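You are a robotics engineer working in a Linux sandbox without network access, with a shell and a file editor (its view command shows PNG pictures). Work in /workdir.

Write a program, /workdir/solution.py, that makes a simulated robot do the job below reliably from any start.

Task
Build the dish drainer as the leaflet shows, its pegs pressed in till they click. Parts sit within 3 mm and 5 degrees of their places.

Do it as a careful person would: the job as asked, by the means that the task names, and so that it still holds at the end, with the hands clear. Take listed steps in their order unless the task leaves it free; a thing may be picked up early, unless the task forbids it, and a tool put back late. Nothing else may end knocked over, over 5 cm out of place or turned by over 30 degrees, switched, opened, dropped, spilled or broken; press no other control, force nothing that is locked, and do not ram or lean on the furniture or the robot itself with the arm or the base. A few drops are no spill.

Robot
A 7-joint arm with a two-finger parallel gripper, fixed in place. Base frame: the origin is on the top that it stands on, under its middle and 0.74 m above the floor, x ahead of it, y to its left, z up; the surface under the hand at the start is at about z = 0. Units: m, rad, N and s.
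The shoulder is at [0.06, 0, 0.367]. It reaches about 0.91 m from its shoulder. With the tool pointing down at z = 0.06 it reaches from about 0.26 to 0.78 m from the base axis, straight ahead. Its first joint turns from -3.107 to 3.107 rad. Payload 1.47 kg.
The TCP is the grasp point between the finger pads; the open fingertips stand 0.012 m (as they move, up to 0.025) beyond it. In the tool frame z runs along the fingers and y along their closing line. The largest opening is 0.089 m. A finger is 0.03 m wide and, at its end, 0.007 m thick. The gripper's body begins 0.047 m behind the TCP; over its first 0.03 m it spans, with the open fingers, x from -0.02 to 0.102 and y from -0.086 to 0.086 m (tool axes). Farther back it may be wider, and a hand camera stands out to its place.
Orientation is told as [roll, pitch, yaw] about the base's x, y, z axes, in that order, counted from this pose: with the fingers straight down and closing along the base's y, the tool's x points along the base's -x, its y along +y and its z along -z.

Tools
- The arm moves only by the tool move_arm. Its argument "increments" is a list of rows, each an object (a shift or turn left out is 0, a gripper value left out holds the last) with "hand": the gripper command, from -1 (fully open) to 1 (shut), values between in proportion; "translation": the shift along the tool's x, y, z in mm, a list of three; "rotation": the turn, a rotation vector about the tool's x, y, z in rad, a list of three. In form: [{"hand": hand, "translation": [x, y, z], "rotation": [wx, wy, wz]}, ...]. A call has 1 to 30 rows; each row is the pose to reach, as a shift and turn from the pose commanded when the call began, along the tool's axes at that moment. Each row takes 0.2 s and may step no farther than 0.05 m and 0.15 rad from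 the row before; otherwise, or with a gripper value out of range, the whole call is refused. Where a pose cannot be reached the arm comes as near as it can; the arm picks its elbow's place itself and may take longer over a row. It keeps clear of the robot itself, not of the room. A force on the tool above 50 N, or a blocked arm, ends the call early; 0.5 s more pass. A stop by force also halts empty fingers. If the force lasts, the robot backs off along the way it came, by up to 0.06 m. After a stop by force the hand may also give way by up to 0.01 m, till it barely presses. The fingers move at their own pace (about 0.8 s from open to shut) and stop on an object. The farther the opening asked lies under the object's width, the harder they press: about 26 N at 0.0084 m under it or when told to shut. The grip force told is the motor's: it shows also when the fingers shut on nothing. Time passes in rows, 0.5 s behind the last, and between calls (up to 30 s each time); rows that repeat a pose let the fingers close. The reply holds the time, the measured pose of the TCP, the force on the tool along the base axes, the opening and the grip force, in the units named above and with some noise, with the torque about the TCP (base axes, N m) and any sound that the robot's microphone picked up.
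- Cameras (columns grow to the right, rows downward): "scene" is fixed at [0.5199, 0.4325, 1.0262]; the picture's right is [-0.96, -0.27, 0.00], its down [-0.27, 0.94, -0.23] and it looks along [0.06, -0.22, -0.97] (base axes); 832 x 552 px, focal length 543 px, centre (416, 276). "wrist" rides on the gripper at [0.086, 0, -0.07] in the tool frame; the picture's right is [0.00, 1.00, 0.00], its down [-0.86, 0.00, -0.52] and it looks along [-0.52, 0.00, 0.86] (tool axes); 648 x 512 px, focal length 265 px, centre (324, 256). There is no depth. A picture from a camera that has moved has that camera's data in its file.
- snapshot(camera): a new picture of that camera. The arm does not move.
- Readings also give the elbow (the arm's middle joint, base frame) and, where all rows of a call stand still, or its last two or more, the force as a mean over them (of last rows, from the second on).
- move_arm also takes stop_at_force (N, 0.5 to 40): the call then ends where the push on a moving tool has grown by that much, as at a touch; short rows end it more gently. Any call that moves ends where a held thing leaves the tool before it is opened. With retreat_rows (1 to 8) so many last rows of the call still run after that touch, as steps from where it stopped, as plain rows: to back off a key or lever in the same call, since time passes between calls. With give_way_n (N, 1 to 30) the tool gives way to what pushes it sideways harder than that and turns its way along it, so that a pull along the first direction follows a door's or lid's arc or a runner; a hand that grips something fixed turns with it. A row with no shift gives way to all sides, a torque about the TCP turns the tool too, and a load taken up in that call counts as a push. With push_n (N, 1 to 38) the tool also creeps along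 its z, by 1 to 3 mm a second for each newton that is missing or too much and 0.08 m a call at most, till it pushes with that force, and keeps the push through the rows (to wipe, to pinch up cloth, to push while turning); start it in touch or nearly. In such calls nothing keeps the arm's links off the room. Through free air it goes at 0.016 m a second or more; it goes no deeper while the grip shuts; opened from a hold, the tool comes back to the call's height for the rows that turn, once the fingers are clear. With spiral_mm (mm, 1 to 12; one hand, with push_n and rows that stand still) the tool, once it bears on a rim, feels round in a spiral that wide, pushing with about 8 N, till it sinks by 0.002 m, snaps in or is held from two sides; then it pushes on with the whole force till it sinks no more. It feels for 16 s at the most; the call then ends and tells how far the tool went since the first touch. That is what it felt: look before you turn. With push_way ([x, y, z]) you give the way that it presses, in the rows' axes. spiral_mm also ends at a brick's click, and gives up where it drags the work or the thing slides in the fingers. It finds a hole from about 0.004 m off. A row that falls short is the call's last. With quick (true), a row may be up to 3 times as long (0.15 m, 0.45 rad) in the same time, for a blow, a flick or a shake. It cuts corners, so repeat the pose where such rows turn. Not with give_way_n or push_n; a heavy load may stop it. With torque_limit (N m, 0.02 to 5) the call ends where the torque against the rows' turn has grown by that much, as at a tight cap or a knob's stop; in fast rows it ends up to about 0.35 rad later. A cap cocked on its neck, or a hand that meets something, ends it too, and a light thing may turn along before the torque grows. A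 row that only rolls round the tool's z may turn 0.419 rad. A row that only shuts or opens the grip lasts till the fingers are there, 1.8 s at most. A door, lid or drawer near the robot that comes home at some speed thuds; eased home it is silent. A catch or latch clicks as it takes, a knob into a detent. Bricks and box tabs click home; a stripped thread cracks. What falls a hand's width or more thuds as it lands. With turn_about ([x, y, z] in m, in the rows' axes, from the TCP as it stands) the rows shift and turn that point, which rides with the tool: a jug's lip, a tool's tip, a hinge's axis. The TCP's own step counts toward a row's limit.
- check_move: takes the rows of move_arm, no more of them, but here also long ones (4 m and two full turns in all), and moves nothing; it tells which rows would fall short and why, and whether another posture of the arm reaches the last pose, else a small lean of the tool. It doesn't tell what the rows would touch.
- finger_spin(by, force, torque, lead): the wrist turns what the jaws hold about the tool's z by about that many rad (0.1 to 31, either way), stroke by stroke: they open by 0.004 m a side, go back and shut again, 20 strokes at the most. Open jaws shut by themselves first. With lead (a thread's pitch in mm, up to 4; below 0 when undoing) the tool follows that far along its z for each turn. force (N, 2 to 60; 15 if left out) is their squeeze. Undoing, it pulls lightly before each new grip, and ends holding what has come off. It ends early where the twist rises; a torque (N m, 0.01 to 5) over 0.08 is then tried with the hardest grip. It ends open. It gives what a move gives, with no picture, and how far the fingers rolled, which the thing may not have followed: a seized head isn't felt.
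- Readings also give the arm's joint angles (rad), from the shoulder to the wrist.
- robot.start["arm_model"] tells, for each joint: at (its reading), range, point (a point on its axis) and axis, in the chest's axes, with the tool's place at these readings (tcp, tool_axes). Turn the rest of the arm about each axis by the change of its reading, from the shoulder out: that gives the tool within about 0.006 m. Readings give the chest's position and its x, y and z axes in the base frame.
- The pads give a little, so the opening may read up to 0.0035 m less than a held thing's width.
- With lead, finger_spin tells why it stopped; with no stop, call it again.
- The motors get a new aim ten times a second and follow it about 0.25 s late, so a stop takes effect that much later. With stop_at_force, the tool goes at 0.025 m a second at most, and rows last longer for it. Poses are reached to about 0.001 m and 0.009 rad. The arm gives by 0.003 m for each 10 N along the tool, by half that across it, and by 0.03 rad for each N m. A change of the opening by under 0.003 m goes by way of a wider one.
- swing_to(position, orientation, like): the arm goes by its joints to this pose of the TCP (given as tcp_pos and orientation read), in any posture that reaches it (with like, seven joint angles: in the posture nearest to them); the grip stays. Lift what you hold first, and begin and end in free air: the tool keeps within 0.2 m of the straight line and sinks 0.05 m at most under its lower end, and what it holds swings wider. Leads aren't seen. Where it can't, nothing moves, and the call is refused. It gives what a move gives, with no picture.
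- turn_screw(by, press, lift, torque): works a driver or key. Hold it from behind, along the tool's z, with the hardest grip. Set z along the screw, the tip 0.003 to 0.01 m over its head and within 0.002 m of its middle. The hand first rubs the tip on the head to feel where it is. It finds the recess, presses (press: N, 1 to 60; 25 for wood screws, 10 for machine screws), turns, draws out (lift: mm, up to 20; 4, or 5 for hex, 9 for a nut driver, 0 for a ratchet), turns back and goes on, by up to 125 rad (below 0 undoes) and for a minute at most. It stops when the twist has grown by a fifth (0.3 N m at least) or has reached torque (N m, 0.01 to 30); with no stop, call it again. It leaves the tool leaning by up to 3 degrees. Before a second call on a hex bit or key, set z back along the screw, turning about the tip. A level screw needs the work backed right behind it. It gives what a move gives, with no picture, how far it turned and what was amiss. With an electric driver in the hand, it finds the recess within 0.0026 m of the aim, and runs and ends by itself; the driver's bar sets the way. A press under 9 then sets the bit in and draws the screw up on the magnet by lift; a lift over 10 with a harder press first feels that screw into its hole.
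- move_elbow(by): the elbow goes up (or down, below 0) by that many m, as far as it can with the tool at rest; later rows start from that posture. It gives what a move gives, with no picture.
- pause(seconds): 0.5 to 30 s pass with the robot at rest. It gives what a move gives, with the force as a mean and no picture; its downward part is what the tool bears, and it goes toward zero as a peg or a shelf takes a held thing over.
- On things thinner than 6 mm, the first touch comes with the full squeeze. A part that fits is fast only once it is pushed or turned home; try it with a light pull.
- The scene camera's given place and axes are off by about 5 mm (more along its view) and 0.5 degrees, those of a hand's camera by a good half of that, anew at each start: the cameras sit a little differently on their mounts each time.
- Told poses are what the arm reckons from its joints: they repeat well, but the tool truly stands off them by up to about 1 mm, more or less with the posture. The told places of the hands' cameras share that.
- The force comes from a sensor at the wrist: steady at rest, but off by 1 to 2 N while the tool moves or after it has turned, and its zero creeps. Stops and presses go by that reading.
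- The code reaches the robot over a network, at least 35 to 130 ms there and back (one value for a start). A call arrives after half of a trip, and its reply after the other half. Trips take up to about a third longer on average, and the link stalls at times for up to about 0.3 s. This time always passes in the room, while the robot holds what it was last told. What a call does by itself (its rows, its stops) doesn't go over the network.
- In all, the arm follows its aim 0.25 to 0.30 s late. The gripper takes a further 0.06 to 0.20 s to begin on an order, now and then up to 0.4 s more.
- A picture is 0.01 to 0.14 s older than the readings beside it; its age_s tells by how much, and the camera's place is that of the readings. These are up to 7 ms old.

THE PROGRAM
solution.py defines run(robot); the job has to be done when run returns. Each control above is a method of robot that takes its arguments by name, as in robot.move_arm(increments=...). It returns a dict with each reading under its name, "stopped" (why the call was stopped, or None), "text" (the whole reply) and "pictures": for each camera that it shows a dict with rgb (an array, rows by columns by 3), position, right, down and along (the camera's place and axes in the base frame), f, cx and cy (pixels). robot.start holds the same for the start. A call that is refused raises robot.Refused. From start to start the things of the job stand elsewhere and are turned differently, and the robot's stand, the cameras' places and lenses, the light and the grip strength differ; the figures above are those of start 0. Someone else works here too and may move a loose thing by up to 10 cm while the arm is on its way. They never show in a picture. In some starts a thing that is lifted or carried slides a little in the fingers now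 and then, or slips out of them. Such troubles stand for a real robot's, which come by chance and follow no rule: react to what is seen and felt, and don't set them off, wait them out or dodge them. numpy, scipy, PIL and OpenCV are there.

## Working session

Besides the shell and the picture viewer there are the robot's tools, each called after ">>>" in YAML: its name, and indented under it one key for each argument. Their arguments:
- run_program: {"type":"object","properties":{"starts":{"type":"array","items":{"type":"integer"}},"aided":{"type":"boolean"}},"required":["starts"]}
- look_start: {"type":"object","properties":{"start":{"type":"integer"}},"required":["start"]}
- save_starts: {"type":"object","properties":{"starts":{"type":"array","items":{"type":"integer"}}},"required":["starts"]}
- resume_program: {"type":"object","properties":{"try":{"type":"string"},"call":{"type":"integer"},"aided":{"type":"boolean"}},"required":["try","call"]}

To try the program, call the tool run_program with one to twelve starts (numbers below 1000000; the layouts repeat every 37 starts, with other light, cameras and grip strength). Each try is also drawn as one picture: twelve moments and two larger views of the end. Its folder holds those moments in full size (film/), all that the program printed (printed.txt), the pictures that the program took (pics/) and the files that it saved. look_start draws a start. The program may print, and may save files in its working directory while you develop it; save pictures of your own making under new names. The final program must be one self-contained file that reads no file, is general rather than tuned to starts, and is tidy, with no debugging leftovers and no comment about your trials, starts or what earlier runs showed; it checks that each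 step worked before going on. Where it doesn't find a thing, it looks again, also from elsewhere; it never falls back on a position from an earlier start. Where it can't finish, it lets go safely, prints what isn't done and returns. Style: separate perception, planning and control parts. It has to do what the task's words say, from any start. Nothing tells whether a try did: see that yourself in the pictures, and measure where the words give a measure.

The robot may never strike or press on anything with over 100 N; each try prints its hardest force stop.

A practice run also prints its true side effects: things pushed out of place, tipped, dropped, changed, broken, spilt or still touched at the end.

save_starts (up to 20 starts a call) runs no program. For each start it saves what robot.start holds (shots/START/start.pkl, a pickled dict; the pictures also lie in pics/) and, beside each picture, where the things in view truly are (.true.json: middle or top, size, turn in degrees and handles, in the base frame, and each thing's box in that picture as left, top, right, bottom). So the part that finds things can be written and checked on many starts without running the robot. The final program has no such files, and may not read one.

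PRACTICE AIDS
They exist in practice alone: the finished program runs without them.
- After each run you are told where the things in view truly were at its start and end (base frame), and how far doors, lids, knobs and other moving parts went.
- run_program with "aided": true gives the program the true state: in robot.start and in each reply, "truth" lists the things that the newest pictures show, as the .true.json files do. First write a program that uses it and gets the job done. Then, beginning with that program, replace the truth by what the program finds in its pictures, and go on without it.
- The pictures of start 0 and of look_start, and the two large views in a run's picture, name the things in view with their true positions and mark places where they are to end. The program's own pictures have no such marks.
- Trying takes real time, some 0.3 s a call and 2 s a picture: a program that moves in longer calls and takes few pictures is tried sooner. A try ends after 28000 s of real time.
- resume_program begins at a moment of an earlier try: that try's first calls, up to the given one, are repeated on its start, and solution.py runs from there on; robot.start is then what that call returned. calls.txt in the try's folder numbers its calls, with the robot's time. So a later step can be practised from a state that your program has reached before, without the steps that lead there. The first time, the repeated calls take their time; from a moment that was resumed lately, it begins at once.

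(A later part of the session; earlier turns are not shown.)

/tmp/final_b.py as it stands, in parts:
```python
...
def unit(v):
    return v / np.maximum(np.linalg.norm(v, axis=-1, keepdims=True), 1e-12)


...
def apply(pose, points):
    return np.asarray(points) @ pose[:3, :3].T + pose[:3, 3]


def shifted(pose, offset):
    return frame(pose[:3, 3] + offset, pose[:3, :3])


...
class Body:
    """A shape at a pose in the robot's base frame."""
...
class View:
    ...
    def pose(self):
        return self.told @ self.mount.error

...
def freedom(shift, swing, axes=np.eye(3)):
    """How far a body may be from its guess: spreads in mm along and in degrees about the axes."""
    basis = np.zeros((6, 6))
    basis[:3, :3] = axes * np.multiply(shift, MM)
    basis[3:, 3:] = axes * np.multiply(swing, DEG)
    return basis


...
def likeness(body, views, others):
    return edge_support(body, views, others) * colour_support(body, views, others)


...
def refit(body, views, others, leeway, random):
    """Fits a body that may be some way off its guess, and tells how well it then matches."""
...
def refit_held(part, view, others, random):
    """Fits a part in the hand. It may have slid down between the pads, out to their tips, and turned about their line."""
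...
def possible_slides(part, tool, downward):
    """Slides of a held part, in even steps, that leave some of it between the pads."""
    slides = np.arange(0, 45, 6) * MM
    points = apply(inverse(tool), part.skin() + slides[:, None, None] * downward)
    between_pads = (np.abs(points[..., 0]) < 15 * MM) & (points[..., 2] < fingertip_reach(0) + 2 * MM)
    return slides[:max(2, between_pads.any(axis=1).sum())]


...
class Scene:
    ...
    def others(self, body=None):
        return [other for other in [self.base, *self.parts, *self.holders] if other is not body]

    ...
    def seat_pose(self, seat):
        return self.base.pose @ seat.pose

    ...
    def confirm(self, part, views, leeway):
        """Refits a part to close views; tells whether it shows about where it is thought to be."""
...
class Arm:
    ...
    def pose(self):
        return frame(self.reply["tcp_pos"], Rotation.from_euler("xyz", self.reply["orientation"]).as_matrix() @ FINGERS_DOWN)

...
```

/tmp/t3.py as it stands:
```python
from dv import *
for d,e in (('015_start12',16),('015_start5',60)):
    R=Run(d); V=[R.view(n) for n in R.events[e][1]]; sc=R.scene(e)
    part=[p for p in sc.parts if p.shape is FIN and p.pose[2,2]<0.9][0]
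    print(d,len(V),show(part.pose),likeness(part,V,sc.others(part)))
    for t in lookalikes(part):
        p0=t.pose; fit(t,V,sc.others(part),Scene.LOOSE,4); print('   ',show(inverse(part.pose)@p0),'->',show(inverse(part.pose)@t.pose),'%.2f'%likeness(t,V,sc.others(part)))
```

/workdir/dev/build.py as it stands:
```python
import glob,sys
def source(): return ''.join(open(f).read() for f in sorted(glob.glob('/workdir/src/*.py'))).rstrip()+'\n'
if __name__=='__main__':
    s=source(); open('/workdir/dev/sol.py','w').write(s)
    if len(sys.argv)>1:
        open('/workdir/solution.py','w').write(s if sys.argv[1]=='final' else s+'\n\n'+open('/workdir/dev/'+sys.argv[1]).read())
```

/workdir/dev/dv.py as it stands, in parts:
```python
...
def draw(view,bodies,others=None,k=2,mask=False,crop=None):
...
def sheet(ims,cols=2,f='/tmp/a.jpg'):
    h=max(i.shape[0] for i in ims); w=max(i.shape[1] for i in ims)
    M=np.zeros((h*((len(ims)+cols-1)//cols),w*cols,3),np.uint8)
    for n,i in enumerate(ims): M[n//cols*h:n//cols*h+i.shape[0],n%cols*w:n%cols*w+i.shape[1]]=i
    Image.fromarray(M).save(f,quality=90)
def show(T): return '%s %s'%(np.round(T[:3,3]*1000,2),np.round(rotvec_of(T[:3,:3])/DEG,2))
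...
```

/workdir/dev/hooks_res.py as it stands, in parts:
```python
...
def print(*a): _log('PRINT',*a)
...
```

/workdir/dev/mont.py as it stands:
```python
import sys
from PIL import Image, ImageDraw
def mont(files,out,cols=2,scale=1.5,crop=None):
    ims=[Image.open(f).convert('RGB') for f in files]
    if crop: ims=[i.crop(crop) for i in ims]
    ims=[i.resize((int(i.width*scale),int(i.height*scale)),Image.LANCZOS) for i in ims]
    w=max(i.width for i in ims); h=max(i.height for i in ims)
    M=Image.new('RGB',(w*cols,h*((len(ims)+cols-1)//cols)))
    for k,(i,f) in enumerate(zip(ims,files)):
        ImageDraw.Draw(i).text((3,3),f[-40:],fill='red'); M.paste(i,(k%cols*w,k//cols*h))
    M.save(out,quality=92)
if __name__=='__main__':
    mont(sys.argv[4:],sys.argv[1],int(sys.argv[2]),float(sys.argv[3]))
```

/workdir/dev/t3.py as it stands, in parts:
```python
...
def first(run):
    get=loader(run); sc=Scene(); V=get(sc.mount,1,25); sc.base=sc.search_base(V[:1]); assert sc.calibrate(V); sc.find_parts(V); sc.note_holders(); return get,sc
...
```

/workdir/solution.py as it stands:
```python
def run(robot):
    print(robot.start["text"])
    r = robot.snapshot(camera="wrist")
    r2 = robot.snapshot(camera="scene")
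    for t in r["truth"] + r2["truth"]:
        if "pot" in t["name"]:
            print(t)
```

```bash
cd /workdir; cp /tmp/final_b.py solution.py; cd dev; cat dv.py; cat py; sed -n 420,690p ../solution.py
```

```text
import sys,pickle,glob,time,json,os
sys.path.insert(0,'/workdir/dev')
import build; open('/workdir/dev/sol.py','w').write(build.source())
import sol
from sol import *
from PIL import Image
np.set_printoptions(precision=4,suppress=True,linewidth=170)
_s=pickle.load(open('/workdir/shots/0/start.pkl','rb'))
def campose(p): return frame(p['position'],Rotation.from_matrix(np.column_stack([p[k] for k in ('right','down','along')])).as_matrix())
CAM=inverse(frame(_s['tcp_pos'],Rotation.from_euler('xyz',_s['orientation']).as_matrix()@FINGERS_DOWN))@campose(_s['pictures']['wrist'])
def mkview(p,mount,w=0.0888):
    v=View(p,campose(p)@inverse(CAM),w,mount); v.raw=p['rgb']; return v
def draw(view,bodies,others=None,k=2,mask=False,crop=None):
    im=cv2.resize(view.raw,None,fx=k,fy=k,interpolation=cv2.INTER_CUBIC)
    if mask:
        m=cv2.resize(view.free.reshape(view.size[::-1]).astype(np.uint8),None,fx=k,fy=k,interpolation=0); im[m==0]=im[m==0]*0.7+[0,0,70]
    for b in bodies:
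        if b.shape.edges is None: continue
        t=Trace(b,view,[o for o in (bodies if others is None else others) if o is not b],3)
        ok=(t.weights*np.exp(-0.5*(t.offsets/0.9)**2)).max(axis=1) if len(t.points) else []
        for p,o in zip(t.pixels,ok):
            q=((p+0.5)*k-0.5)*16; cv2.circle(im,(int(q[0]),int(q[1])),20,(0,255,0) if o>0.5 else (255,0,0),-1,cv2.LINE_AA,4)
    if crop: im=im[crop[1]*k:crop[3]*k,crop[0]*k:crop[2]*k]
    return im
def sheet(ims,cols=2,f='/tmp/a.jpg'):
    h=max(i.shape[0] for i in ims); w=max(i.shape[1] for i in ims)
    M=np.zeros((h*((len(ims)+cols-1)//cols),w*cols,3),np.uint8)
    for n,i in enumerate(ims): M[n//cols*h:n//cols*h+i.shape[0],n%cols*w:n%cols*w+i.shape[1]]=i
    Image.fromarray(M).save(f,quality=90)
def show(T): return '%s %s'%(np.round(T[:3,3]*1000,2),np.round(rotvec_of(T[:3,:3])/DEG,2))
def nominal(by):
    B=[Body(BASE,frame((0.53,by,0.023)))]
    B+=[Body(RAIL,frame((x,by,0.008),turn(Z*90*DEG))) for x in (0.33,0.272)]
    B+=[Body(FIN,frame((0.734+0.034*k,by+0.015,0.017))) for k in range(5)]
    B+=[Body(POT,frame((0.198,by-0.025,0.008)))]
    B+=[Body(PEG,frame((0.43-0.058*k,by+0.152,0.008))) for k in range(5)]
    return B
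def dimfit(make,p0,poses,views,others,blurs=(3,2,1.3,0.8,0.8),sig=3,boxes=None):
    """make(p)->edges array; fits p (mm) with bodies fixed at poses"""
    p=np.array(p0,float)
    def body(p,T):
        s=Shape.__new__(Shape); s.edges=make(p); s.boxes=boxes if boxes is not None else np.array([box((900,901),(0,1),(0,1))]); s.middle=np.zeros(3); return Body(s,T)
    for blur in blurs:
        N=np.eye(len(p))/sig**2; r=-(p-p0)/sig**2; sup=np.zeros(2)
        for T in poses:
            b=body(p,T); oth=[o for o in others if np.abs(o.pose-T).max()>1e-9]
            bs=[body(p+1e-4*e,T) for e in np.eye(len(p))]
            for v in views:
                t=Trace(b,v,oth,math.ceil(2.5*blur))
                if not len(t.points): continue
                miss,w,_,_=t.equations(blur); sup+=t.support()
                eye=apply(inverse(T),v.pose[:3,3])
                J=np.array([((v.project(apply(T,outline_samples(x.shape,eye)[0][t.index]))[0]-t.pixels)*t.normals).sum(1)/1e-4 for x in bs]).T
                N+=(J.T*w)@J; r-=(J.T*w)@miss
        p=p+np.linalg.solve(N,r)
    return np.round(p,2),round(sup[0]/sup[1],2)
def jointmount(B,V,m,n=4):
    for blur in (2,1.3,0.8,0.8)[:n]:
        N=np.eye(6)*1e3; r=np.zeros(6)
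        for b in B:
            for v in V:
                t=Trace(b,v,[o for o in B if o is not b],math.ceil(2.5*blur))
                miss,w,_,J=t.equations(blur); N+=(J.T*w)@J; r-=(J.T*w)@miss
        d=np.linalg.solve(N,r); m.error=m.error@frame(d[:3],turn(d[3:]))
def survey(s,run='008'):
    S=pickle.load(open(f'/workdir/runs/{run}_start{s}/shots.pkl','rb')); m=Mount()
    V=[mkview(x[2]['pictures']['wrist'],m) for x in S]
    T={}
    for x in S:
        for t in x[2]['truth']: T[(t['name'],tuple(t['centre']))]=t
    return V,m,list(T.values())

SH={s.name:s for s in (BASE,RAIL,FIN,POT,PEG,COMB,PEG_HOLDER)}
class Run:
    def __init__(s,name):
        d=glob.glob(f'/workdir/runs/{name}')[0]; s.raw,s.events,s.start=pickle.load(open(d+'/dump.pkl','rb')); s.mount=Mount(); s.cache={}; s.dir=d
        for e in s.events:
            if e[0]=='find': s.mount.error=e[2]['mount']; break
    def view(s,n):
        if n not in s.cache:
            x=s.raw[n]
            if isinstance(x['pic']['rgb'],tuple): o,sh=x['pic']['rgb']; x['pic']['rgb']=np.fromfile(s.dir+'/raw.bin',np.uint8,int(np.prod(sh)),offset=o).reshape(sh)
            v=View(x['pic'],x['tool'],x['w'],s.mount); v.raw=x['pic']['rgb']; v.n=n; v.truth=x['truth']; s.cache[n]=v
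        return s.cache[n]
    def bycall(s,*c): return [s.view(n) for n,x in enumerate(s.raw) if any(a<=x['call']<=b for a,b in [k if isinstance(k,tuple) else (k,k) for k in c])]
    def scene(s,e):
        ev=s.events[e]; st=ev[2] if ev[0]=='find' else ev[1]; sc=Scene(); sc.mount=s.mount
        for n,T in st['bodies']:
            b=Body(SH[n],T)
            if n=='base': sc.base=b
            elif b.shape in STEPS: sc.parts.append(b)
            else: sc.holders.append(b)
        return sc
    def refit(s,e):
        _,ns,n,pre,post,oth,m,lee=s.events[e]
        return [s.view(i) for i in ns],Body(SH[n],pre),Body(SH[n],post),[Body(SH[a],T) for a,T in oth],lee
#!/bin/bash
PYTHONPATH=/workdir/dev:$PYTHONPATH OMP_NUM_THREADS=1 OPENBLAS_NUM_THREADS=1 exec python3 "$@"
        v = np.clip(pixels[..., 1] + 0.5, 0, self.size[1] - 1).astype(np.int32)
        return v * self.size[0] + u

    def colour(self, which, cells):
        """How much the cells look teal, wooden or white, from 0 to 1."""
        return self._colours[which, cells] / np.float32(255)

    def nearness(self, direction, cells):
        """How near the cells are to an edge that runs in one of several directions, from 0 to 1."""
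        return self._nearness[direction, cells] / np.float32(255)

    @staticmethod
    def _edge_tensor(rgb):
        dx = cv2.Scharr(rgb, cv2.CV_32F, 1, 0) / 32
        dy = cv2.Scharr(rgb, cv2.CV_32F, 0, 1) / 32
        level = cv2.GaussianBlur(rgb.mean(axis=2), (0, 0), 4) + 25
        return np.dstack([(dx * dx - dy * dy).mean(axis=2), 2 * (dx * dy).mean(axis=2), level])

    def _colour_maps(self, rgb):
        """The colours are judged with the camera's cast taken out."""
        red, green, blue = (rgb / colour_cast(rgb[self.free][::7])).T
        teal = ramp((green - red) / (green + red + 20), 0.045, 0.13)
        wood = ramp((red - blue) / (red + blue + 20), 0.10, 0.19) * ramp(red - green, 0, 5)
        white = ramp(green / np.percentile(green, 97), 0.55, 0.75) * (1 - np.maximum(teal, wood))
        return (np.array([teal, wood, white]) * 255).astype(np.uint8)

    def _nearness(self):
        maps = []
        for angle in np.arange(DIRECTIONS) * 2 * math.pi / DIRECTIONS:
            across = -self.tensor[..., 0] * math.cos(angle) - self.tensor[..., 1] * math.sin(angle)
            aligned = ramp(across / (np.hypot(self.tensor[..., 0], self.tensor[..., 1]) + 1e-6), 0.6, 0.9)
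            strength = edge_weight(np.sqrt(np.maximum(across, 0)) / self.tensor[..., 2]) * aligned
            spread = cv2.GaussianBlur(cv2.dilate(strength, np.ones((3, 3), np.uint8)), (0, 0), 1.5)
            maps.append((spread.ravel() * 255).astype(np.uint8))
        return np.array(maps)

    def _beside(self, pose, boxes):
        """Tells for each cell whether it lies clear of the border and of these boxes."""
        free = np.zeros(self.size[::-1], np.uint8)
        free[3:-3, 3:-3] = 1
        for part in boxes:
            pixels, _ = self.project(apply(pose, box_corners([part])))
            cv2.fillConvexPoly(free, cv2.convexHull(np.clip(pixels, -4000, 4000).astype(np.int32)), 0)
        return cv2.erode(free, np.ones((5, 5), np.uint8)).ravel().astype(bool)

    def without(self, bodies):
        """The same view with some bodies blanked out, so that they draw no guesses to themselves."""
        view = copy.copy(self)
        for body in bodies:
            if self.project(body.middle)[1][2] > 0.1:
                view.free = view.free & self._beside(body.pose, body.shape.boxes)
        return view

    def edges_across(self, pixels, normals, reach, keep=3):
        """The strongest edges within reach along each normal: offsets in pixels, and weights."""
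        steps = np.arange(-reach - 1, reach + 1.1, 0.5)
        where = (pixels[:, None] + steps[:, None] * normals[:, None]).astype(np.float32)
        tensor = cv2.remap(self.tensor, where[..., 0], where[..., 1], cv2.INTER_CUBIC, borderMode=cv2.BORDER_REPLICATE)
        nx, ny = normals[:, :1], normals[:, 1:]
        slope = np.sqrt(np.maximum(tensor[..., 0] * (nx * nx - ny * ny) + tensor[..., 1] * 2 * nx * ny, 0))
        before, here, after = slope[:, :-2], slope[:, 1:-1], slope[:, 2:]
        peak = (here > before) & (here >= after) & self.free[self.cells(where[:, 1:-1])]
        weight = np.where(peak, edge_weight(here / tensor[:, 1:-1, 2]), 0)
        offset = steps[1:-1] + 0.25 * (after - before) / np.maximum(2 * here - before - after, 1e-6)
        best = np.argsort(-weight, axis=1)[:, :keep]
        weight = np.take_along_axis(weight, best, 1)
        return np.where(weight > 0, np.take_along_axis(offset, best, 1), 0), weight


def ramp(values, low, high):
    return np.clip((values - low) / (high - low), 0, 1)


def colour_cast(pixels):
    """The colour that grey things have in a picture, narrowed down from the roughly grey pixels."""
    pixels = pixels[(pixels.max(axis=1) > 50) & (pixels.max(axis=1) < 200)]
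    cast = np.ones(3)
    for tolerance in (0.3, 0.16, 0.12):
        neutral = pixels / cast
        greys = np.vstack([pixels[np.ptp(neutral, axis=1) < tolerance * neutral.max(axis=1)], np.tile(cast, (50, 1))])
        cast = np.median(greys / greys[:, 1:2], axis=0)
    return cast.astype(np.float32)


def edge_weight(contrast):
    """From 0 for grain and texture to 1 for a clear edge."""
    return contrast ** 3 / (contrast ** 3 + 0.03 ** 3)


class Mount:
    """How the wrist camera truly sits, relative to its told place."""

    def __init__(self):
        self.error = np.eye(4)


def outline_samples(shape, eyes, rows=slice(None)):
    """Edge points of a shape as seen from eyes (in its own frame), and whether they face them."""
    edges = shape.edges[rows]
    points, along, face_a, face_b, radius = edges[:, 0:3], edges[:, 3:6], edges[:, 6:9], edges[:, 9:12], edges[:, 12:]
    sight = eyes[..., None, :] - points
    facing = ((sight * face_a).sum(axis=-1) >= 0) | ((sight * face_b).sum(axis=-1) >= 0)
    if radius.any():
        points = points + radius * unit(np.cross(along, sight))
    return np.broadcast_to(points, sight.shape), along, facing


class Trace:
    """The edges of a body that show in a view, paired with the picture's edges near them."""

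    def __init__(self, body, view, others, reach):
        self.body, self.view = body, view
        eye = view.pose[:3, 3]
        points, along, facing = outline_samples(body.shape, apply(inverse(body.pose), eye))
        world = apply(body.pose, points)
        pixels, local = view.project(world)
        step = view.project(apply(body.pose, points + along * MM))[0] - pixels
        length = np.linalg.norm(step, axis=1)
        shows = facing & view.free[view.cells(pixels)] & (local[:, 2] > 0.02) & (length * local[:, 2] > 0.15 * MM * view.f)
        index = np.flatnonzero(shows)
        for blocker, shrink in [(body, 0.8 * MM)] + [(other, -0.5 * MM) for other in others]:
            index = index[~blocker.hides(eye, world[index], shrink)]
        self.points, self.pixels = points[index], pixels[index]
        self.normals = unit(step[index]) @ np.array([[0.0, 1.0], [-1.0, 0.0]])
        self.share = np.minimum(length[index] * EDGE_SPACING / 5, 1)
        self.offsets, self.weights = np.zeros((2, 0, 1))
        if len(index):
            self.offsets, self.weights = view.edges_across(self.pixels, self.normals, reach)

    def support(self, blur=0.9):
        """How much of the outline lies on edges of the picture, and how much of it shows."""
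        on_edge = (self.weights * np.exp(-0.5 * (self.offsets / blur) ** 2)).max(axis=1)
        return on_edge @ self.share, self.share.sum()

    def equations(self, blur):
        """Misses in pixels, their weights and their slopes by a shift and turn of body and camera."""
        view, camera = self.view, self.view.pose
        world = apply(self.body.pose, self.points)
        pixels, local = view.project(world)
        misses = ((pixels - self.pixels) * self.normals).sum(axis=1)[:, None] - self.offsets
        belief = self.weights * np.exp(-0.5 * (misses / blur) ** 2)
        belief /= belief.sum(axis=1, keepdims=True) + 0.25
        weight = belief.sum(axis=1)
        miss = (belief * misses).sum(axis=1) / np.maximum(weight, 1e-12)
        depth = local[:, 2:]
        slope = np.hstack([self.normals, -(self.normals * local[:, :2] / depth).sum(axis=1, keepdims=True)]) * view.f / depth
        push = slope @ camera[:3, :3].T
        by_body = np.hstack([push, np.cross(world - self.body.middle, push)])
        return miss, weight * self.share, by_body, -np.hstack([slope, np.cross(local, slope)])


def freedom(shift, swing, axes=np.eye(3)):
    """How far a body may be from its guess: spreads in mm along and in degrees about the axes."""
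    basis = np.zeros((6, 6))
    basis[:3, :3] = axes * np.multiply(shift, MM)
    basis[3:, 3:] = axes * np.multiply(swing, DEG)
    return basis


def fit(body, views, others, leeway, reach=6, mount=None):
    """Moves the body (and the camera's mount, if given) till its edges lie on those of the views."""
    basis = np.zeros((12, 12))
    basis[:6, :6] = leeway
    if mount:
        basis[6:, 6:] = freedom(3, 0.35)
    guess, pivot, state = body.pose, body.middle, np.zeros(12)
    seat = mount.error if mount else None
    blurs = [0.8, 0.8]
    while blurs[0] < reach / 2.5:
        blurs.insert(0, blurs[0] * 1.7)
    for blur in blurs:
        traces = [Trace(body, view, others, math.ceil(2.5 * blur)) for view in views]
        for _ in range(4):
            normal, right = np.eye(12), -state
            for trace in traces:
                miss, weight, by_body, by_camera = trace.equations(blur)
                slopes = np.hstack([by_body, by_camera]) @ basis
                weighted = slopes.T * (weight / (1 + blur ** 2))
                normal, right = normal + weighted @ slopes, right - weighted @ miss
            state = state + np.linalg.solve(normal, right)
            change = basis @ state
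            body.pose = shifted(turned(guess, turn(change[3:6]), pivot), change[:3])
            if mount:
                mount.error = seat @ frame(change[6:9], turn(change[9:]))


def edge_support(body, views, others):
    """The share of the body's visible outline that lies on edges of the pictures."""
    found, shown = np.sum([Trace(body, view, others, 3).support() for view in views], axis=0)
    return found / (shown + 5)


def colour_support(body, views, others):
    """The share of the body's visible spots that have the colour they should."""
    spots, found, shown = apply(body.pose, body.shape.spots), 0, 0
    for view in views:
        cells = view.cells(view.project(spots)[0])
        shows = view.free[cells]
        for other in others:
            shows = shows & ~other.hides(view.pose[:3, 3], spots, 0)
        found, shown = found + view.colour(body.shape.colours, cells) @ shows, shown + shows.sum()
    return (found + 0.7) / (shown + 1)


def likeness(body, views, others):
    return edge_support(body, views, others) * colour_support(body, views, others)


class Guesses:
    """Many poses of one shape, scored together against pictures."""

    def __init__(self, shape, places, rotations):
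        self.shape, self.places, self.rotations = shape, places, rotations

    def take(self, index):
        return Guesses(self.shape, self.places[index], self.rotations[index])

    def best(self, scores, count):
        return self.take(np.argsort(-scores)[:count])

    def body(self, i):
        return Body(self.shape, frame(self.places[i] - self.rotations[i] @ self.shape.spots[0], self.rotations[i]))

    def _seen_from(self, view, points):
        """Batches of the guesses that lie in a view: indices, rotations and origins in its frame."""
        pixels, places = view.project(self.places)
        inside = (np.abs(pixels - view.centre) < view.size * 0.56).all(axis=1) & (places[:, 2] < 0.55)
        batch = 40000 // points
        inside = np.flatnonzero(inside)
        for index in (inside[i:i + batch] for i in range(0, len(inside), batch)):
            rotations = view.pose[:3, :3].T @ self.rotations[index]
            yield index, rotations.transpose(0, 2, 1), places[index] - rotations @ self.shape.spots[0]

    def colour_scores(self, views):
        found, shown = np.zeros((2, len(self.places)))
        for view in views:
            for index, back, origins in self._seen_from(view, len(self.shape.spots)):
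                cells = view.cells(view.pixels(self.shape.spots @ back + origins[:, None]))
                found[index] += (view.colour(self.shape.colours, cells) * view.free[cells]).sum(axis=1)
                shown[index] += view.free[cells].sum(axis=1)
        return found / (shown + 0.1 * len(self.shape.spots))

    def edge_scores(self, views, samples):
        rows = np.linspace(0, len(self.shape.edges) - 1, min(samples, len(self.shape.edges))).astype(int)
        found, shown = np.zeros((2, len(self.places)))
        for view in views:
            for index, back, origins in self._seen_from(view, len(rows)):
                points, along, facing = outline_samples(self.shape, -(back @ origins[..., None])[..., 0], rows)
                local, along = points @ back + origins[:, None], along @ back
                run = along[..., :2] * local[..., 2:] - local[..., :2] * along[..., 2:]
                way = np.rint(np.arctan2(run[..., 1], run[..., 0]) * DIRECTIONS / math.pi).astype(int) % DIRECTIONS
                cells = view.cells(view.pixels(local))
                shows = facing & view.free[cells]
                found[index] += (view.nearness(way, cells) * shows).sum(axis=1)
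                shown[index] += shows.sum(axis=1)
        return found / (shown + 0.25 * len(rows))

    def scores(self, views, samples):
        return self.colour_scores(views) * self.edge_scores(views, samples)

    def leaders(self, scores, count, spacing=12 * MM):
        """The best guesses that differ clearly from each other."""
        chosen, left = [], np.argsort(-scores)
        spots = self.places[:, None] + (self.shape.spots - self.shape.spots[0]) @ self.rotations.transpose(0, 2, 1)
        while len(left) and len(chosen) < count:
            chosen.append(left[0])
            apart = np.linalg.norm(spots[left, :, None] - spots[left[0]], axis=3).min(axis=2).max(axis=1)
            left = left[apart > spacing]
        return self.take(np.array(chosen, int))
```

```bash
cd /workdir/dev; cat > t12.py <<'E'
from t3 import *
ims=[]
for run,pre,call in (('044_start2020',161,167),('044_start2022',166,172)):
    get,sc=first(run)
    pot=[p for p in sc.parts if p.shape is POT][0]
    for shape in (RAIL,FIN):
        for p,s in zip([p for p in sc.parts if p.shape is shape],[s for s in SEATS if s.shape is shape]): p.pose=sc.seat_pose(s)
    v0=get(sc.mount,pre)[0]; print('pre',sc.confirm(pot,[v0],freedom((2,2,0.7),(0.7,0.7,1.5))),show(pot.pose))
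    v=get(sc.mount,call,w=0.0577)[0]
    seat=[s for s in SEATS if s.shape is POT][0]
    P0=shifted(sc.seat_pose(seat),0.035*Z)
    print('tool',show(v.tool),'expected',show(P0))
    axes=v.tool[:3,:3]; downward=unit(axes[:,1]*axes[2,1]-Z)
    pot.pose=P0
    print('likeness at expected %.2f'%likeness(pot,[v],sc.others(pot)), 'slides',possible_slides(pot,v.tool,downward))
    ims.append(draw(v,[pot],sc.others(pot),k=2,crop=(200,100,450,420)))
    for seed in range(4):
        pot.pose=P0; refit_held(pot,v,sc.others(pot),np.random.default_rng(seed))
        print(seed,np.round((pot.middle-apply(P0,POT.middle))*1000,1),'tilt %.1f'%(math.acos(pot.pose[2,2])/DEG),'%.2f'%likeness(pot,[v],sc.others(pot)))
        if seed<2: ims.append(draw(v,[pot],sc.others(pot),k=2,crop=(200,100,450,420)))
    for s in possible_slides(Body(POT,P0),v.tool,downward):
        t=Body(POT,shifted(P0,s*downward)); r=refit(t,[v],sc.others(pot),freedom((2,0.6,3),(0.8,4,0.8),axes),np.random.default_rng(0))
        print('  slide',s,'%.2f'%r,np.round((t.middle-apply(P0,POT.middle))*1000,1),'tilt %.1f'%(math.acos(t.pose[2,2])/DEG))
sheet(ims,3)
E
./py t12.py
```

```text
pre True [197.1  103.91   8.19] [-0.39  0.18  4.02]
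tool [418.97  87.53 132.09] [155.51  64.33 -30.65] expected [419.51  89.47  57.98] [0.   0.   0.01]
likeness at expected 0.02 slides [0.    0.006 0.012 0.018 0.024 0.03  0.036 0.042]
0 [-19.5 -18.8 -23.4] tilt 24.2 0.39Traceback (most recent call last):
  File "/workdir/dev/t12.py", line 19, in <module>
    print(seed,np.round((pot.middle-apply(P0,POT.middle))*1000,1),'tilt %.1f'%(math.acos(pot.pose[2,2])/DEG),'%.2f'%likeness(pot,[v],sc.others(pot)))
                                                                               ~~~~~~~~~^^^^^^^^^^^^^^^
ValueError: math domain error
```

View /tmp/a.jpg

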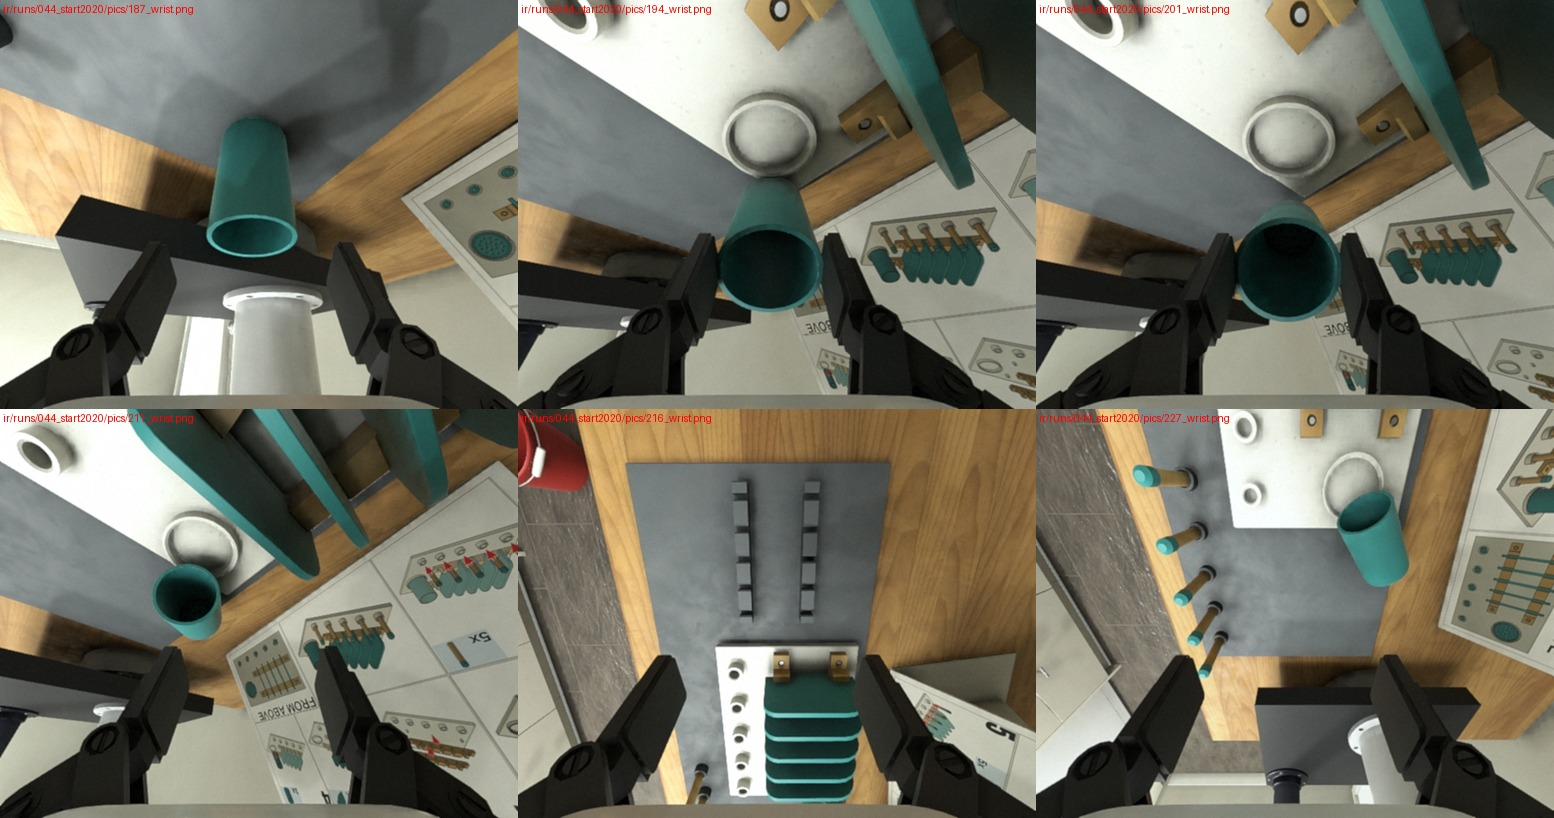

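```bash
cd /workdir/dev; ls ../runs/046_start2020/pics | tail -6; sed -i 's/math.acos(pot.pose\[2,2\])/math.acos(min(1,pot.pose[2,2]))/; s/math.acos(t.pose\[2,2\])/math.acos(min(1,t.pose[2,2]))/' t12.py; ./py t12.py; f=$(ls ../runs/046_start2020/pics/*wrist.png | tail -1); python3 mont.py /tmp/b.jpg 2 1.2 ../runs/044_start2020/pics/194_wrist.png $f; cat ../runs/044_start2020/pics/194_wrist.json; echo; cat ${f%png}json
```

```text
196_wrist.json
196_wrist.png
197_scene.json
197_scene.png
pre True [197.1  103.91   8.19] [-0.39  0.18  4.02]
tool [418.97  87.53 132.09] [155.51  64.33 -30.65] expected [419.51  89.47  57.98] [0.   0.   0.01]
likeness at expected 0.02 slides [0.    0.006 0.012 0.018 0.024 0.03  0.036 0.042]
0 [-19.5 -18.8 -23.4] tilt 24.2 0.39
1 [0. 0. 0.] tilt 0.0 0.02
2 [0. 0. 0.] tilt 0.0 0.02
3 [-13.2 -17.7 -22.5] tilt 24.6 0.38
  slide 0.0 0.15 [-2.  -2.7 -5.7] tilt 7.3
  slide 0.006 0.18 [ -4.4  -3.9 -10.3] tilt 5.5
  slide 0.012 0.19 [  1.1   0.1 -19.5] tilt 12.7
  slide 0.018000000000000002 0.18 [ -1.7  -3.3 -20.5] tilt 13.9
  slide 0.024 0.12 [  2.4   3.1 -22.6] tilt 0.1
  slide 0.03 0.11 [ -0.5   0.1 -31.2] tilt 0.2
  slide 0.036000000000000004 0.09 [ -0.4  -0.4 -35.7] tilt 0.9
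  slide 0.042 0.09 [ -3.3  -3.2 -43.2] tilt 8.1
pre True [224.15 188.38   3.66] [-9.98  0.23  1.91]
tool [420.84 -60.94 131.94] [178.28 -23.46  -0.6 ] expected [420.05 -59.89  57.38] [0.   0.   0.02]
likeness at expected 0.10 slides [0.    0.006 0.012 0.018 0.024 0.03  0.036 0.042]
0 [-16.9   3.6 -27.2] tilt 30.1 0.67
1 [-19.2   5.6 -26.7] tilt 33.5 0.75
2 [-16.8   5.  -27.2] tilt 30.5 0.67
3 [-13.2   2.8 -27.3] tilt 26.1 0.51
  slide 0.0 0.23 [ 3.  -1.3 -8.3] tilt 6.0
  slide 0.006 0.25 [ 3.5 -2.1 -7.8] tilt 5.8
  slide 0.012 0.20 [  0.   -0.7 -11.4] tilt 1.6
  slide 0.018000000000000002 0.25 [  0.3  -0.4 -27.7] tilt 9.6
  slide 0.024 0.22 [ -0.6  -0.  -27.5] tilt 2.3
  slide 0.03 0.24 [  0.3  -0.4 -29.2] tilt 0.5
  slide 0.036000000000000004 0.27 [  1.7  -1.  -26.7] tilt 9.3
  slide 0.042 0.26 [ -0.4  -0.6 -27.9] tilt 10.3
{"position": [0.4941, 0.1632, 0.1633], "right": [0.7078, -0.7064, 0.006], "down": [-0.423, -0.4169, 0.8046], "along": [-0.5659, -0.572, -0.5939], "f": 265.3, "cx": 324.0, "cy": 256.0, "age_s": 0.042}
{"position": [0.4947, 0.1635, 0.164], "right": [0.7074, -0.7068, 0.0006], "down": [-0.4215, -0.4211, 0.8031], "along": [-0.5674, -0.5684, -0.5959], "f": 265.3, "cx": 324.0, "cy": 256.0, "age_s": 0.042}
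```

View /tmp/b.jpg

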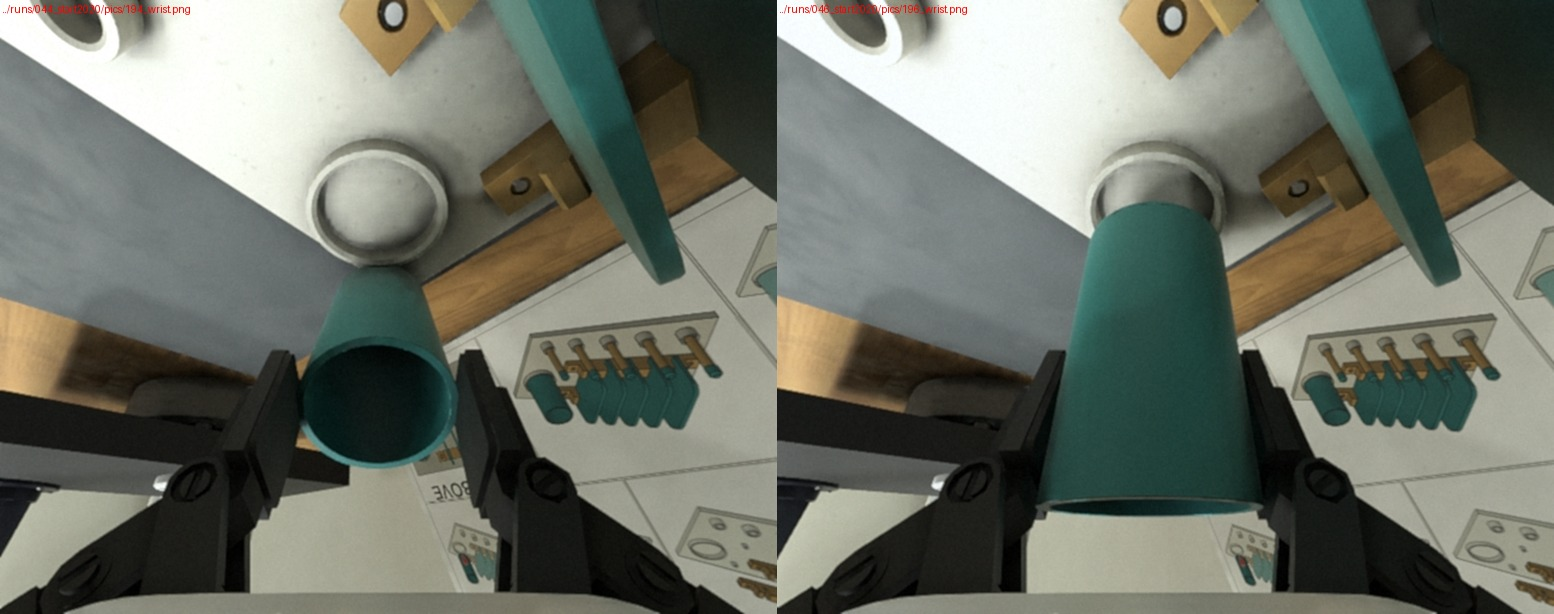

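View /tmp/a.jpg

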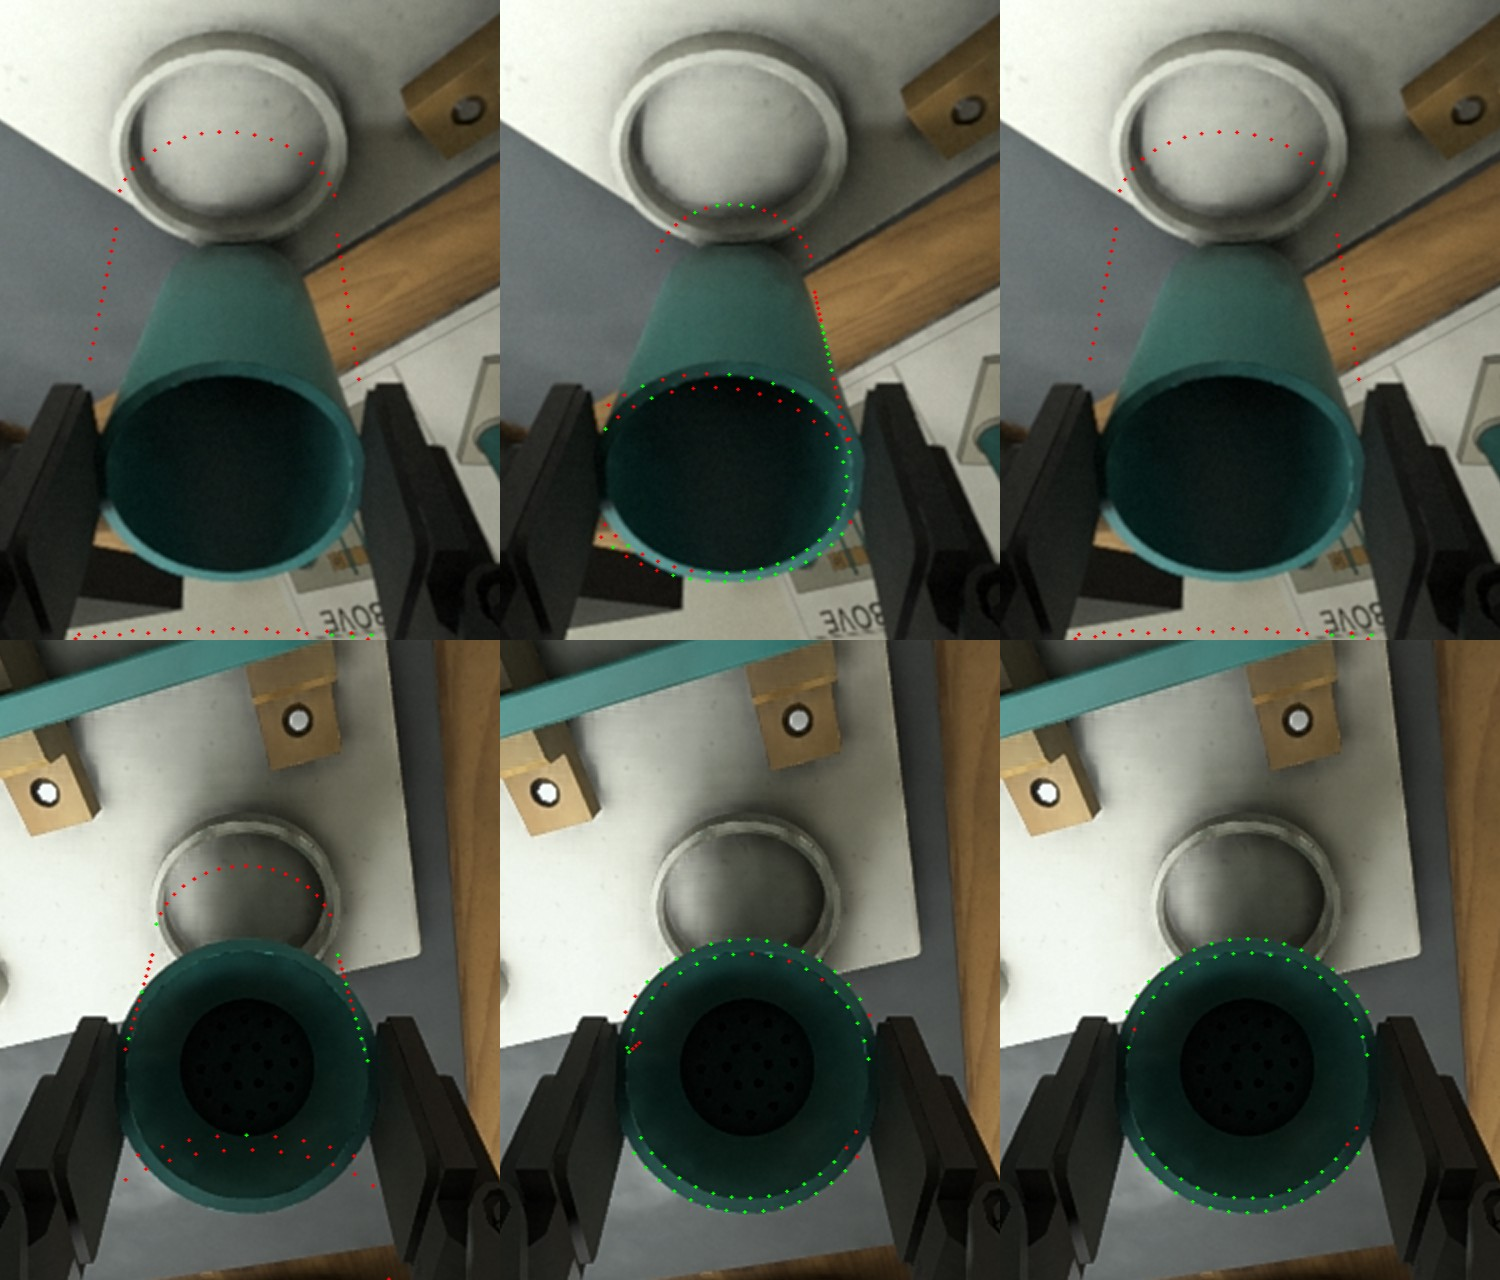

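```bash
cd /workdir; ls runs/*/dump.pkl | sed 's/runs\///;s/_start.*//' | uniq -c | tail -12; cat runs/03[3-9]_*/log.txt | grep HELD | awk '{for(i=1;i<=NF;i++) if($i=="HELD") print $(i+2), $(i+3)}' | python3 -c "
import sys,numpy as np,collections
d=collections.defaultdict(list)
for l in sys.stdin: a,b=l.split(); d[a].append(float(b))
for k,v in d.items(): print(k,len(v),np.percentile(v,[0,2,10,50,90]))"; grep -n "CLEAR\|LIKELY" src/28_scene.py | head -4; cat dev/inject.py | head -60; cat dev/t_hand.py | head -40; cat dev/mk.sh; cat /tmp/ed.py; grep -n "def refit_held" src/*
```

```text
      1 018
      1 019
      8 020
      6 021
      6 022
      1 023
      1 024
      1 025
      1 026
      8 027
      8 032
      6 039
rail 14 [0.72   0.7226 0.73   0.755  0.797 ]
fin 30 [0.54   0.5516 0.598  0.62   0.67  ]
pot 6 [0.62  0.635 0.695 0.79  0.825]
peg 30 [0.68   0.6858 0.699  0.735  0.771 ]
29:        if max(scores) > Scene.LIKELY:
93:    PLAIN, CLEAR, SURE, LIKELY = 0.66, 0.58, 0.5, 0.36
153:        return bodies[int(np.argmax(scores))] if scores and max(scores) > (self.LIKELY if self.parts else self.SURE) else None
180:        if score < self.LIKELY:

# ---------------------------------------------------------------- injected drops (development only)
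_INJ={'left':INJ_MAX,'rng':None,'taken':{}}
_take0=Handler.take
def _take(self,part,grasp):
    if _INJ['rng'] is None:
        r=_INJ['rng']=np.random.default_rng(int(self.arm.robot.start['pictures']['wrist']['rgb'].astype(np.int64).sum())+INJ_SEED)
        pool=[(n,k) for n,c in INJ_POOL for k in range(c)]
        _INJ['which']=[pool[i] for i in r.choice(len(pool),INJ_MAX,replace=False)]
    _take0(self,part,grasp)
    key=(part.shape.name,STEPS[part.shape]-len(self.scene.open_seats(part.shape)))
    _INJ['now']=key in _INJ['which']
    if _INJ['now']: _INJ['which'].remove(key)
Handler.take=_take
_carry0=Handler.carry
def _carry(self,pose):
    if not _INJ.get('now'): return _carry0(self,pose)
    _INJ['now']=False; arm=self.arm; tool=pose@arm.hold; r=_INJ['rng']
    route=self.planner.carry_route(arm.aim,tool,arm.opening,arm.part,arm.hold); poses=arm.line(arm.aim,route[0],0.02)+route[1:]+arm.line(route[-1],tool,0.02)
    i=int(r.integers(3)) if r.random()<INJ_EARLY else int(r.integers(len(poses)+1))
    poses=([arm.aim]*2+poses+poses[-1:]*2)[:i+2] if i==0 else (poses+poses[-1:]*2)[:i+1]
    if arm.part.shape in (PEG,POT):
        arm._send(poses[:30]); a=r.uniform(0,2*math.pi); ax=np.array([math.cos(a),math.sin(a),0]); big=(24 if arm.part.shape is PEG else 42)*DEG
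        p0=shifted(arm.aim,0.008*Z); poses=[turned(p0,turn(ax*big*k/6),arm.part.middle) for k in (0,1,2,3,4,5,6,6,6)]
    if len(poses)>30: arm._send(poses[:-25]); poses=poses[-25:]
    back=inverse(arm.aim); wide=float(np.clip(1-2*(arm.opening+(0.028 if arm.part.shape in (PEG,POT) else 0.007))/FULL_OPENING,-1,1))
    rows=[{'hand':wide if k>=len(poses)-2 else arm.command,'translation':((back@p)[:3,3]/MM).tolist(),'rotation':rotvec_of((back@p)[:3,:3]).tolist()} for k,p in enumerate(poses)]
    name=arm.part.shape.name; part=arm.part; arm.part=None
    arm._call(arm.robot.move_arm,increments=rows+rows[-1:]*3 if len(rows)<27 else rows); arm.aim=poses[-1]; arm.command=arm.sent=wide
    part.pose=arm.pose@inverse(arm.hold)
    raise Trouble('INJECTED drop of %s at row %d %s'%(name,i,np.round(part.middle,3).tolist()))
Handler.carry=_carry
import sys,re; sys.path.insert(0,'/workdir/dev')
from dv import *
NM={'rail':'slotted rail','fin':'plate fin','pot':'cutlery pot','peg':'cup peg'}
rng=np.random.default_rng(0); out={}
for d in sys.argv[2:]:
    R=Run(d); seen=set()
    for l in open(R.dir+'/log.txt'):
        m=re.search(r'c(\d+) .*REFIT e(\d+) check_in_hand (\w+)',l)
        if not m or m[1] in seen or m[3] not in sys.argv[1]: continue
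        seen.add(m[1]); V,pre,post,oth,lee=R.refit(int(m[2]))
        c=min((np.array(t['centre']) for t in V[0].truth if t['name']==NM[m[3]]),key=lambda c:np.linalg.norm(c-post.middle))
        res=[]
        for up in (0,0.009):
            b=Body(pre.shape,shifted(pre.pose,up*Z)); t0=time.time(); refit_held(b,V[0],oth,rng); res.append(np.r_[(b.middle-c)*1000,likeness(b,V,oth)])
        out.setdefault(m[3],[]).append(np.r_[(pre.middle-c)*1000,(post.middle-c)*1000,res[0],res[1]])
        if max(abs(res[0][2]+1),abs(res[1][2]+1),abs(res[0][0])*2)>3: print(d,m[2],out[m[3]][-1].round(1).tolist())
    R.cache={}
for k,v in out.items(): print(k,len(v),'\n mean',np.mean(v,0).round(1),'\n sd  ',np.std(v,0).round(1))
print(time.time()-t0)
#!/bin/sh
# mk.sh MAX SEED EARLY POOL
cd /workdir/dev; (cat hooks.py; echo "INJ_MAX=$1; INJ_SEED=$2; INJ_EARLY=$3; INJ_POOL=$4"; cat inject.py) > hooks_inj.py; ./py build.py hooks_inj.py; ./py -c "import ast;ast.parse(open('/workdir/solution.py').read())"
import sys
def sub(f,a,b,n=1):
    p='/workdir/src/'+f; s=open(p).read()
    assert s.count(a)>=1,(f,a[:60]); assert n!=1 or s.count(a)==1,(f,a[:60],s.count(a))
    open(p,'w').write(s.replace(a,b))
def between(f,a,b,new):
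    p='/workdir/src/'+f; s=open(p).read(); i=s.index(a); j=s.index(b,i)
    open(p,'w').write(s[:i]+new+s[j:])
src/28_scene.py:18:def refit_held(part, view, others, random):
```

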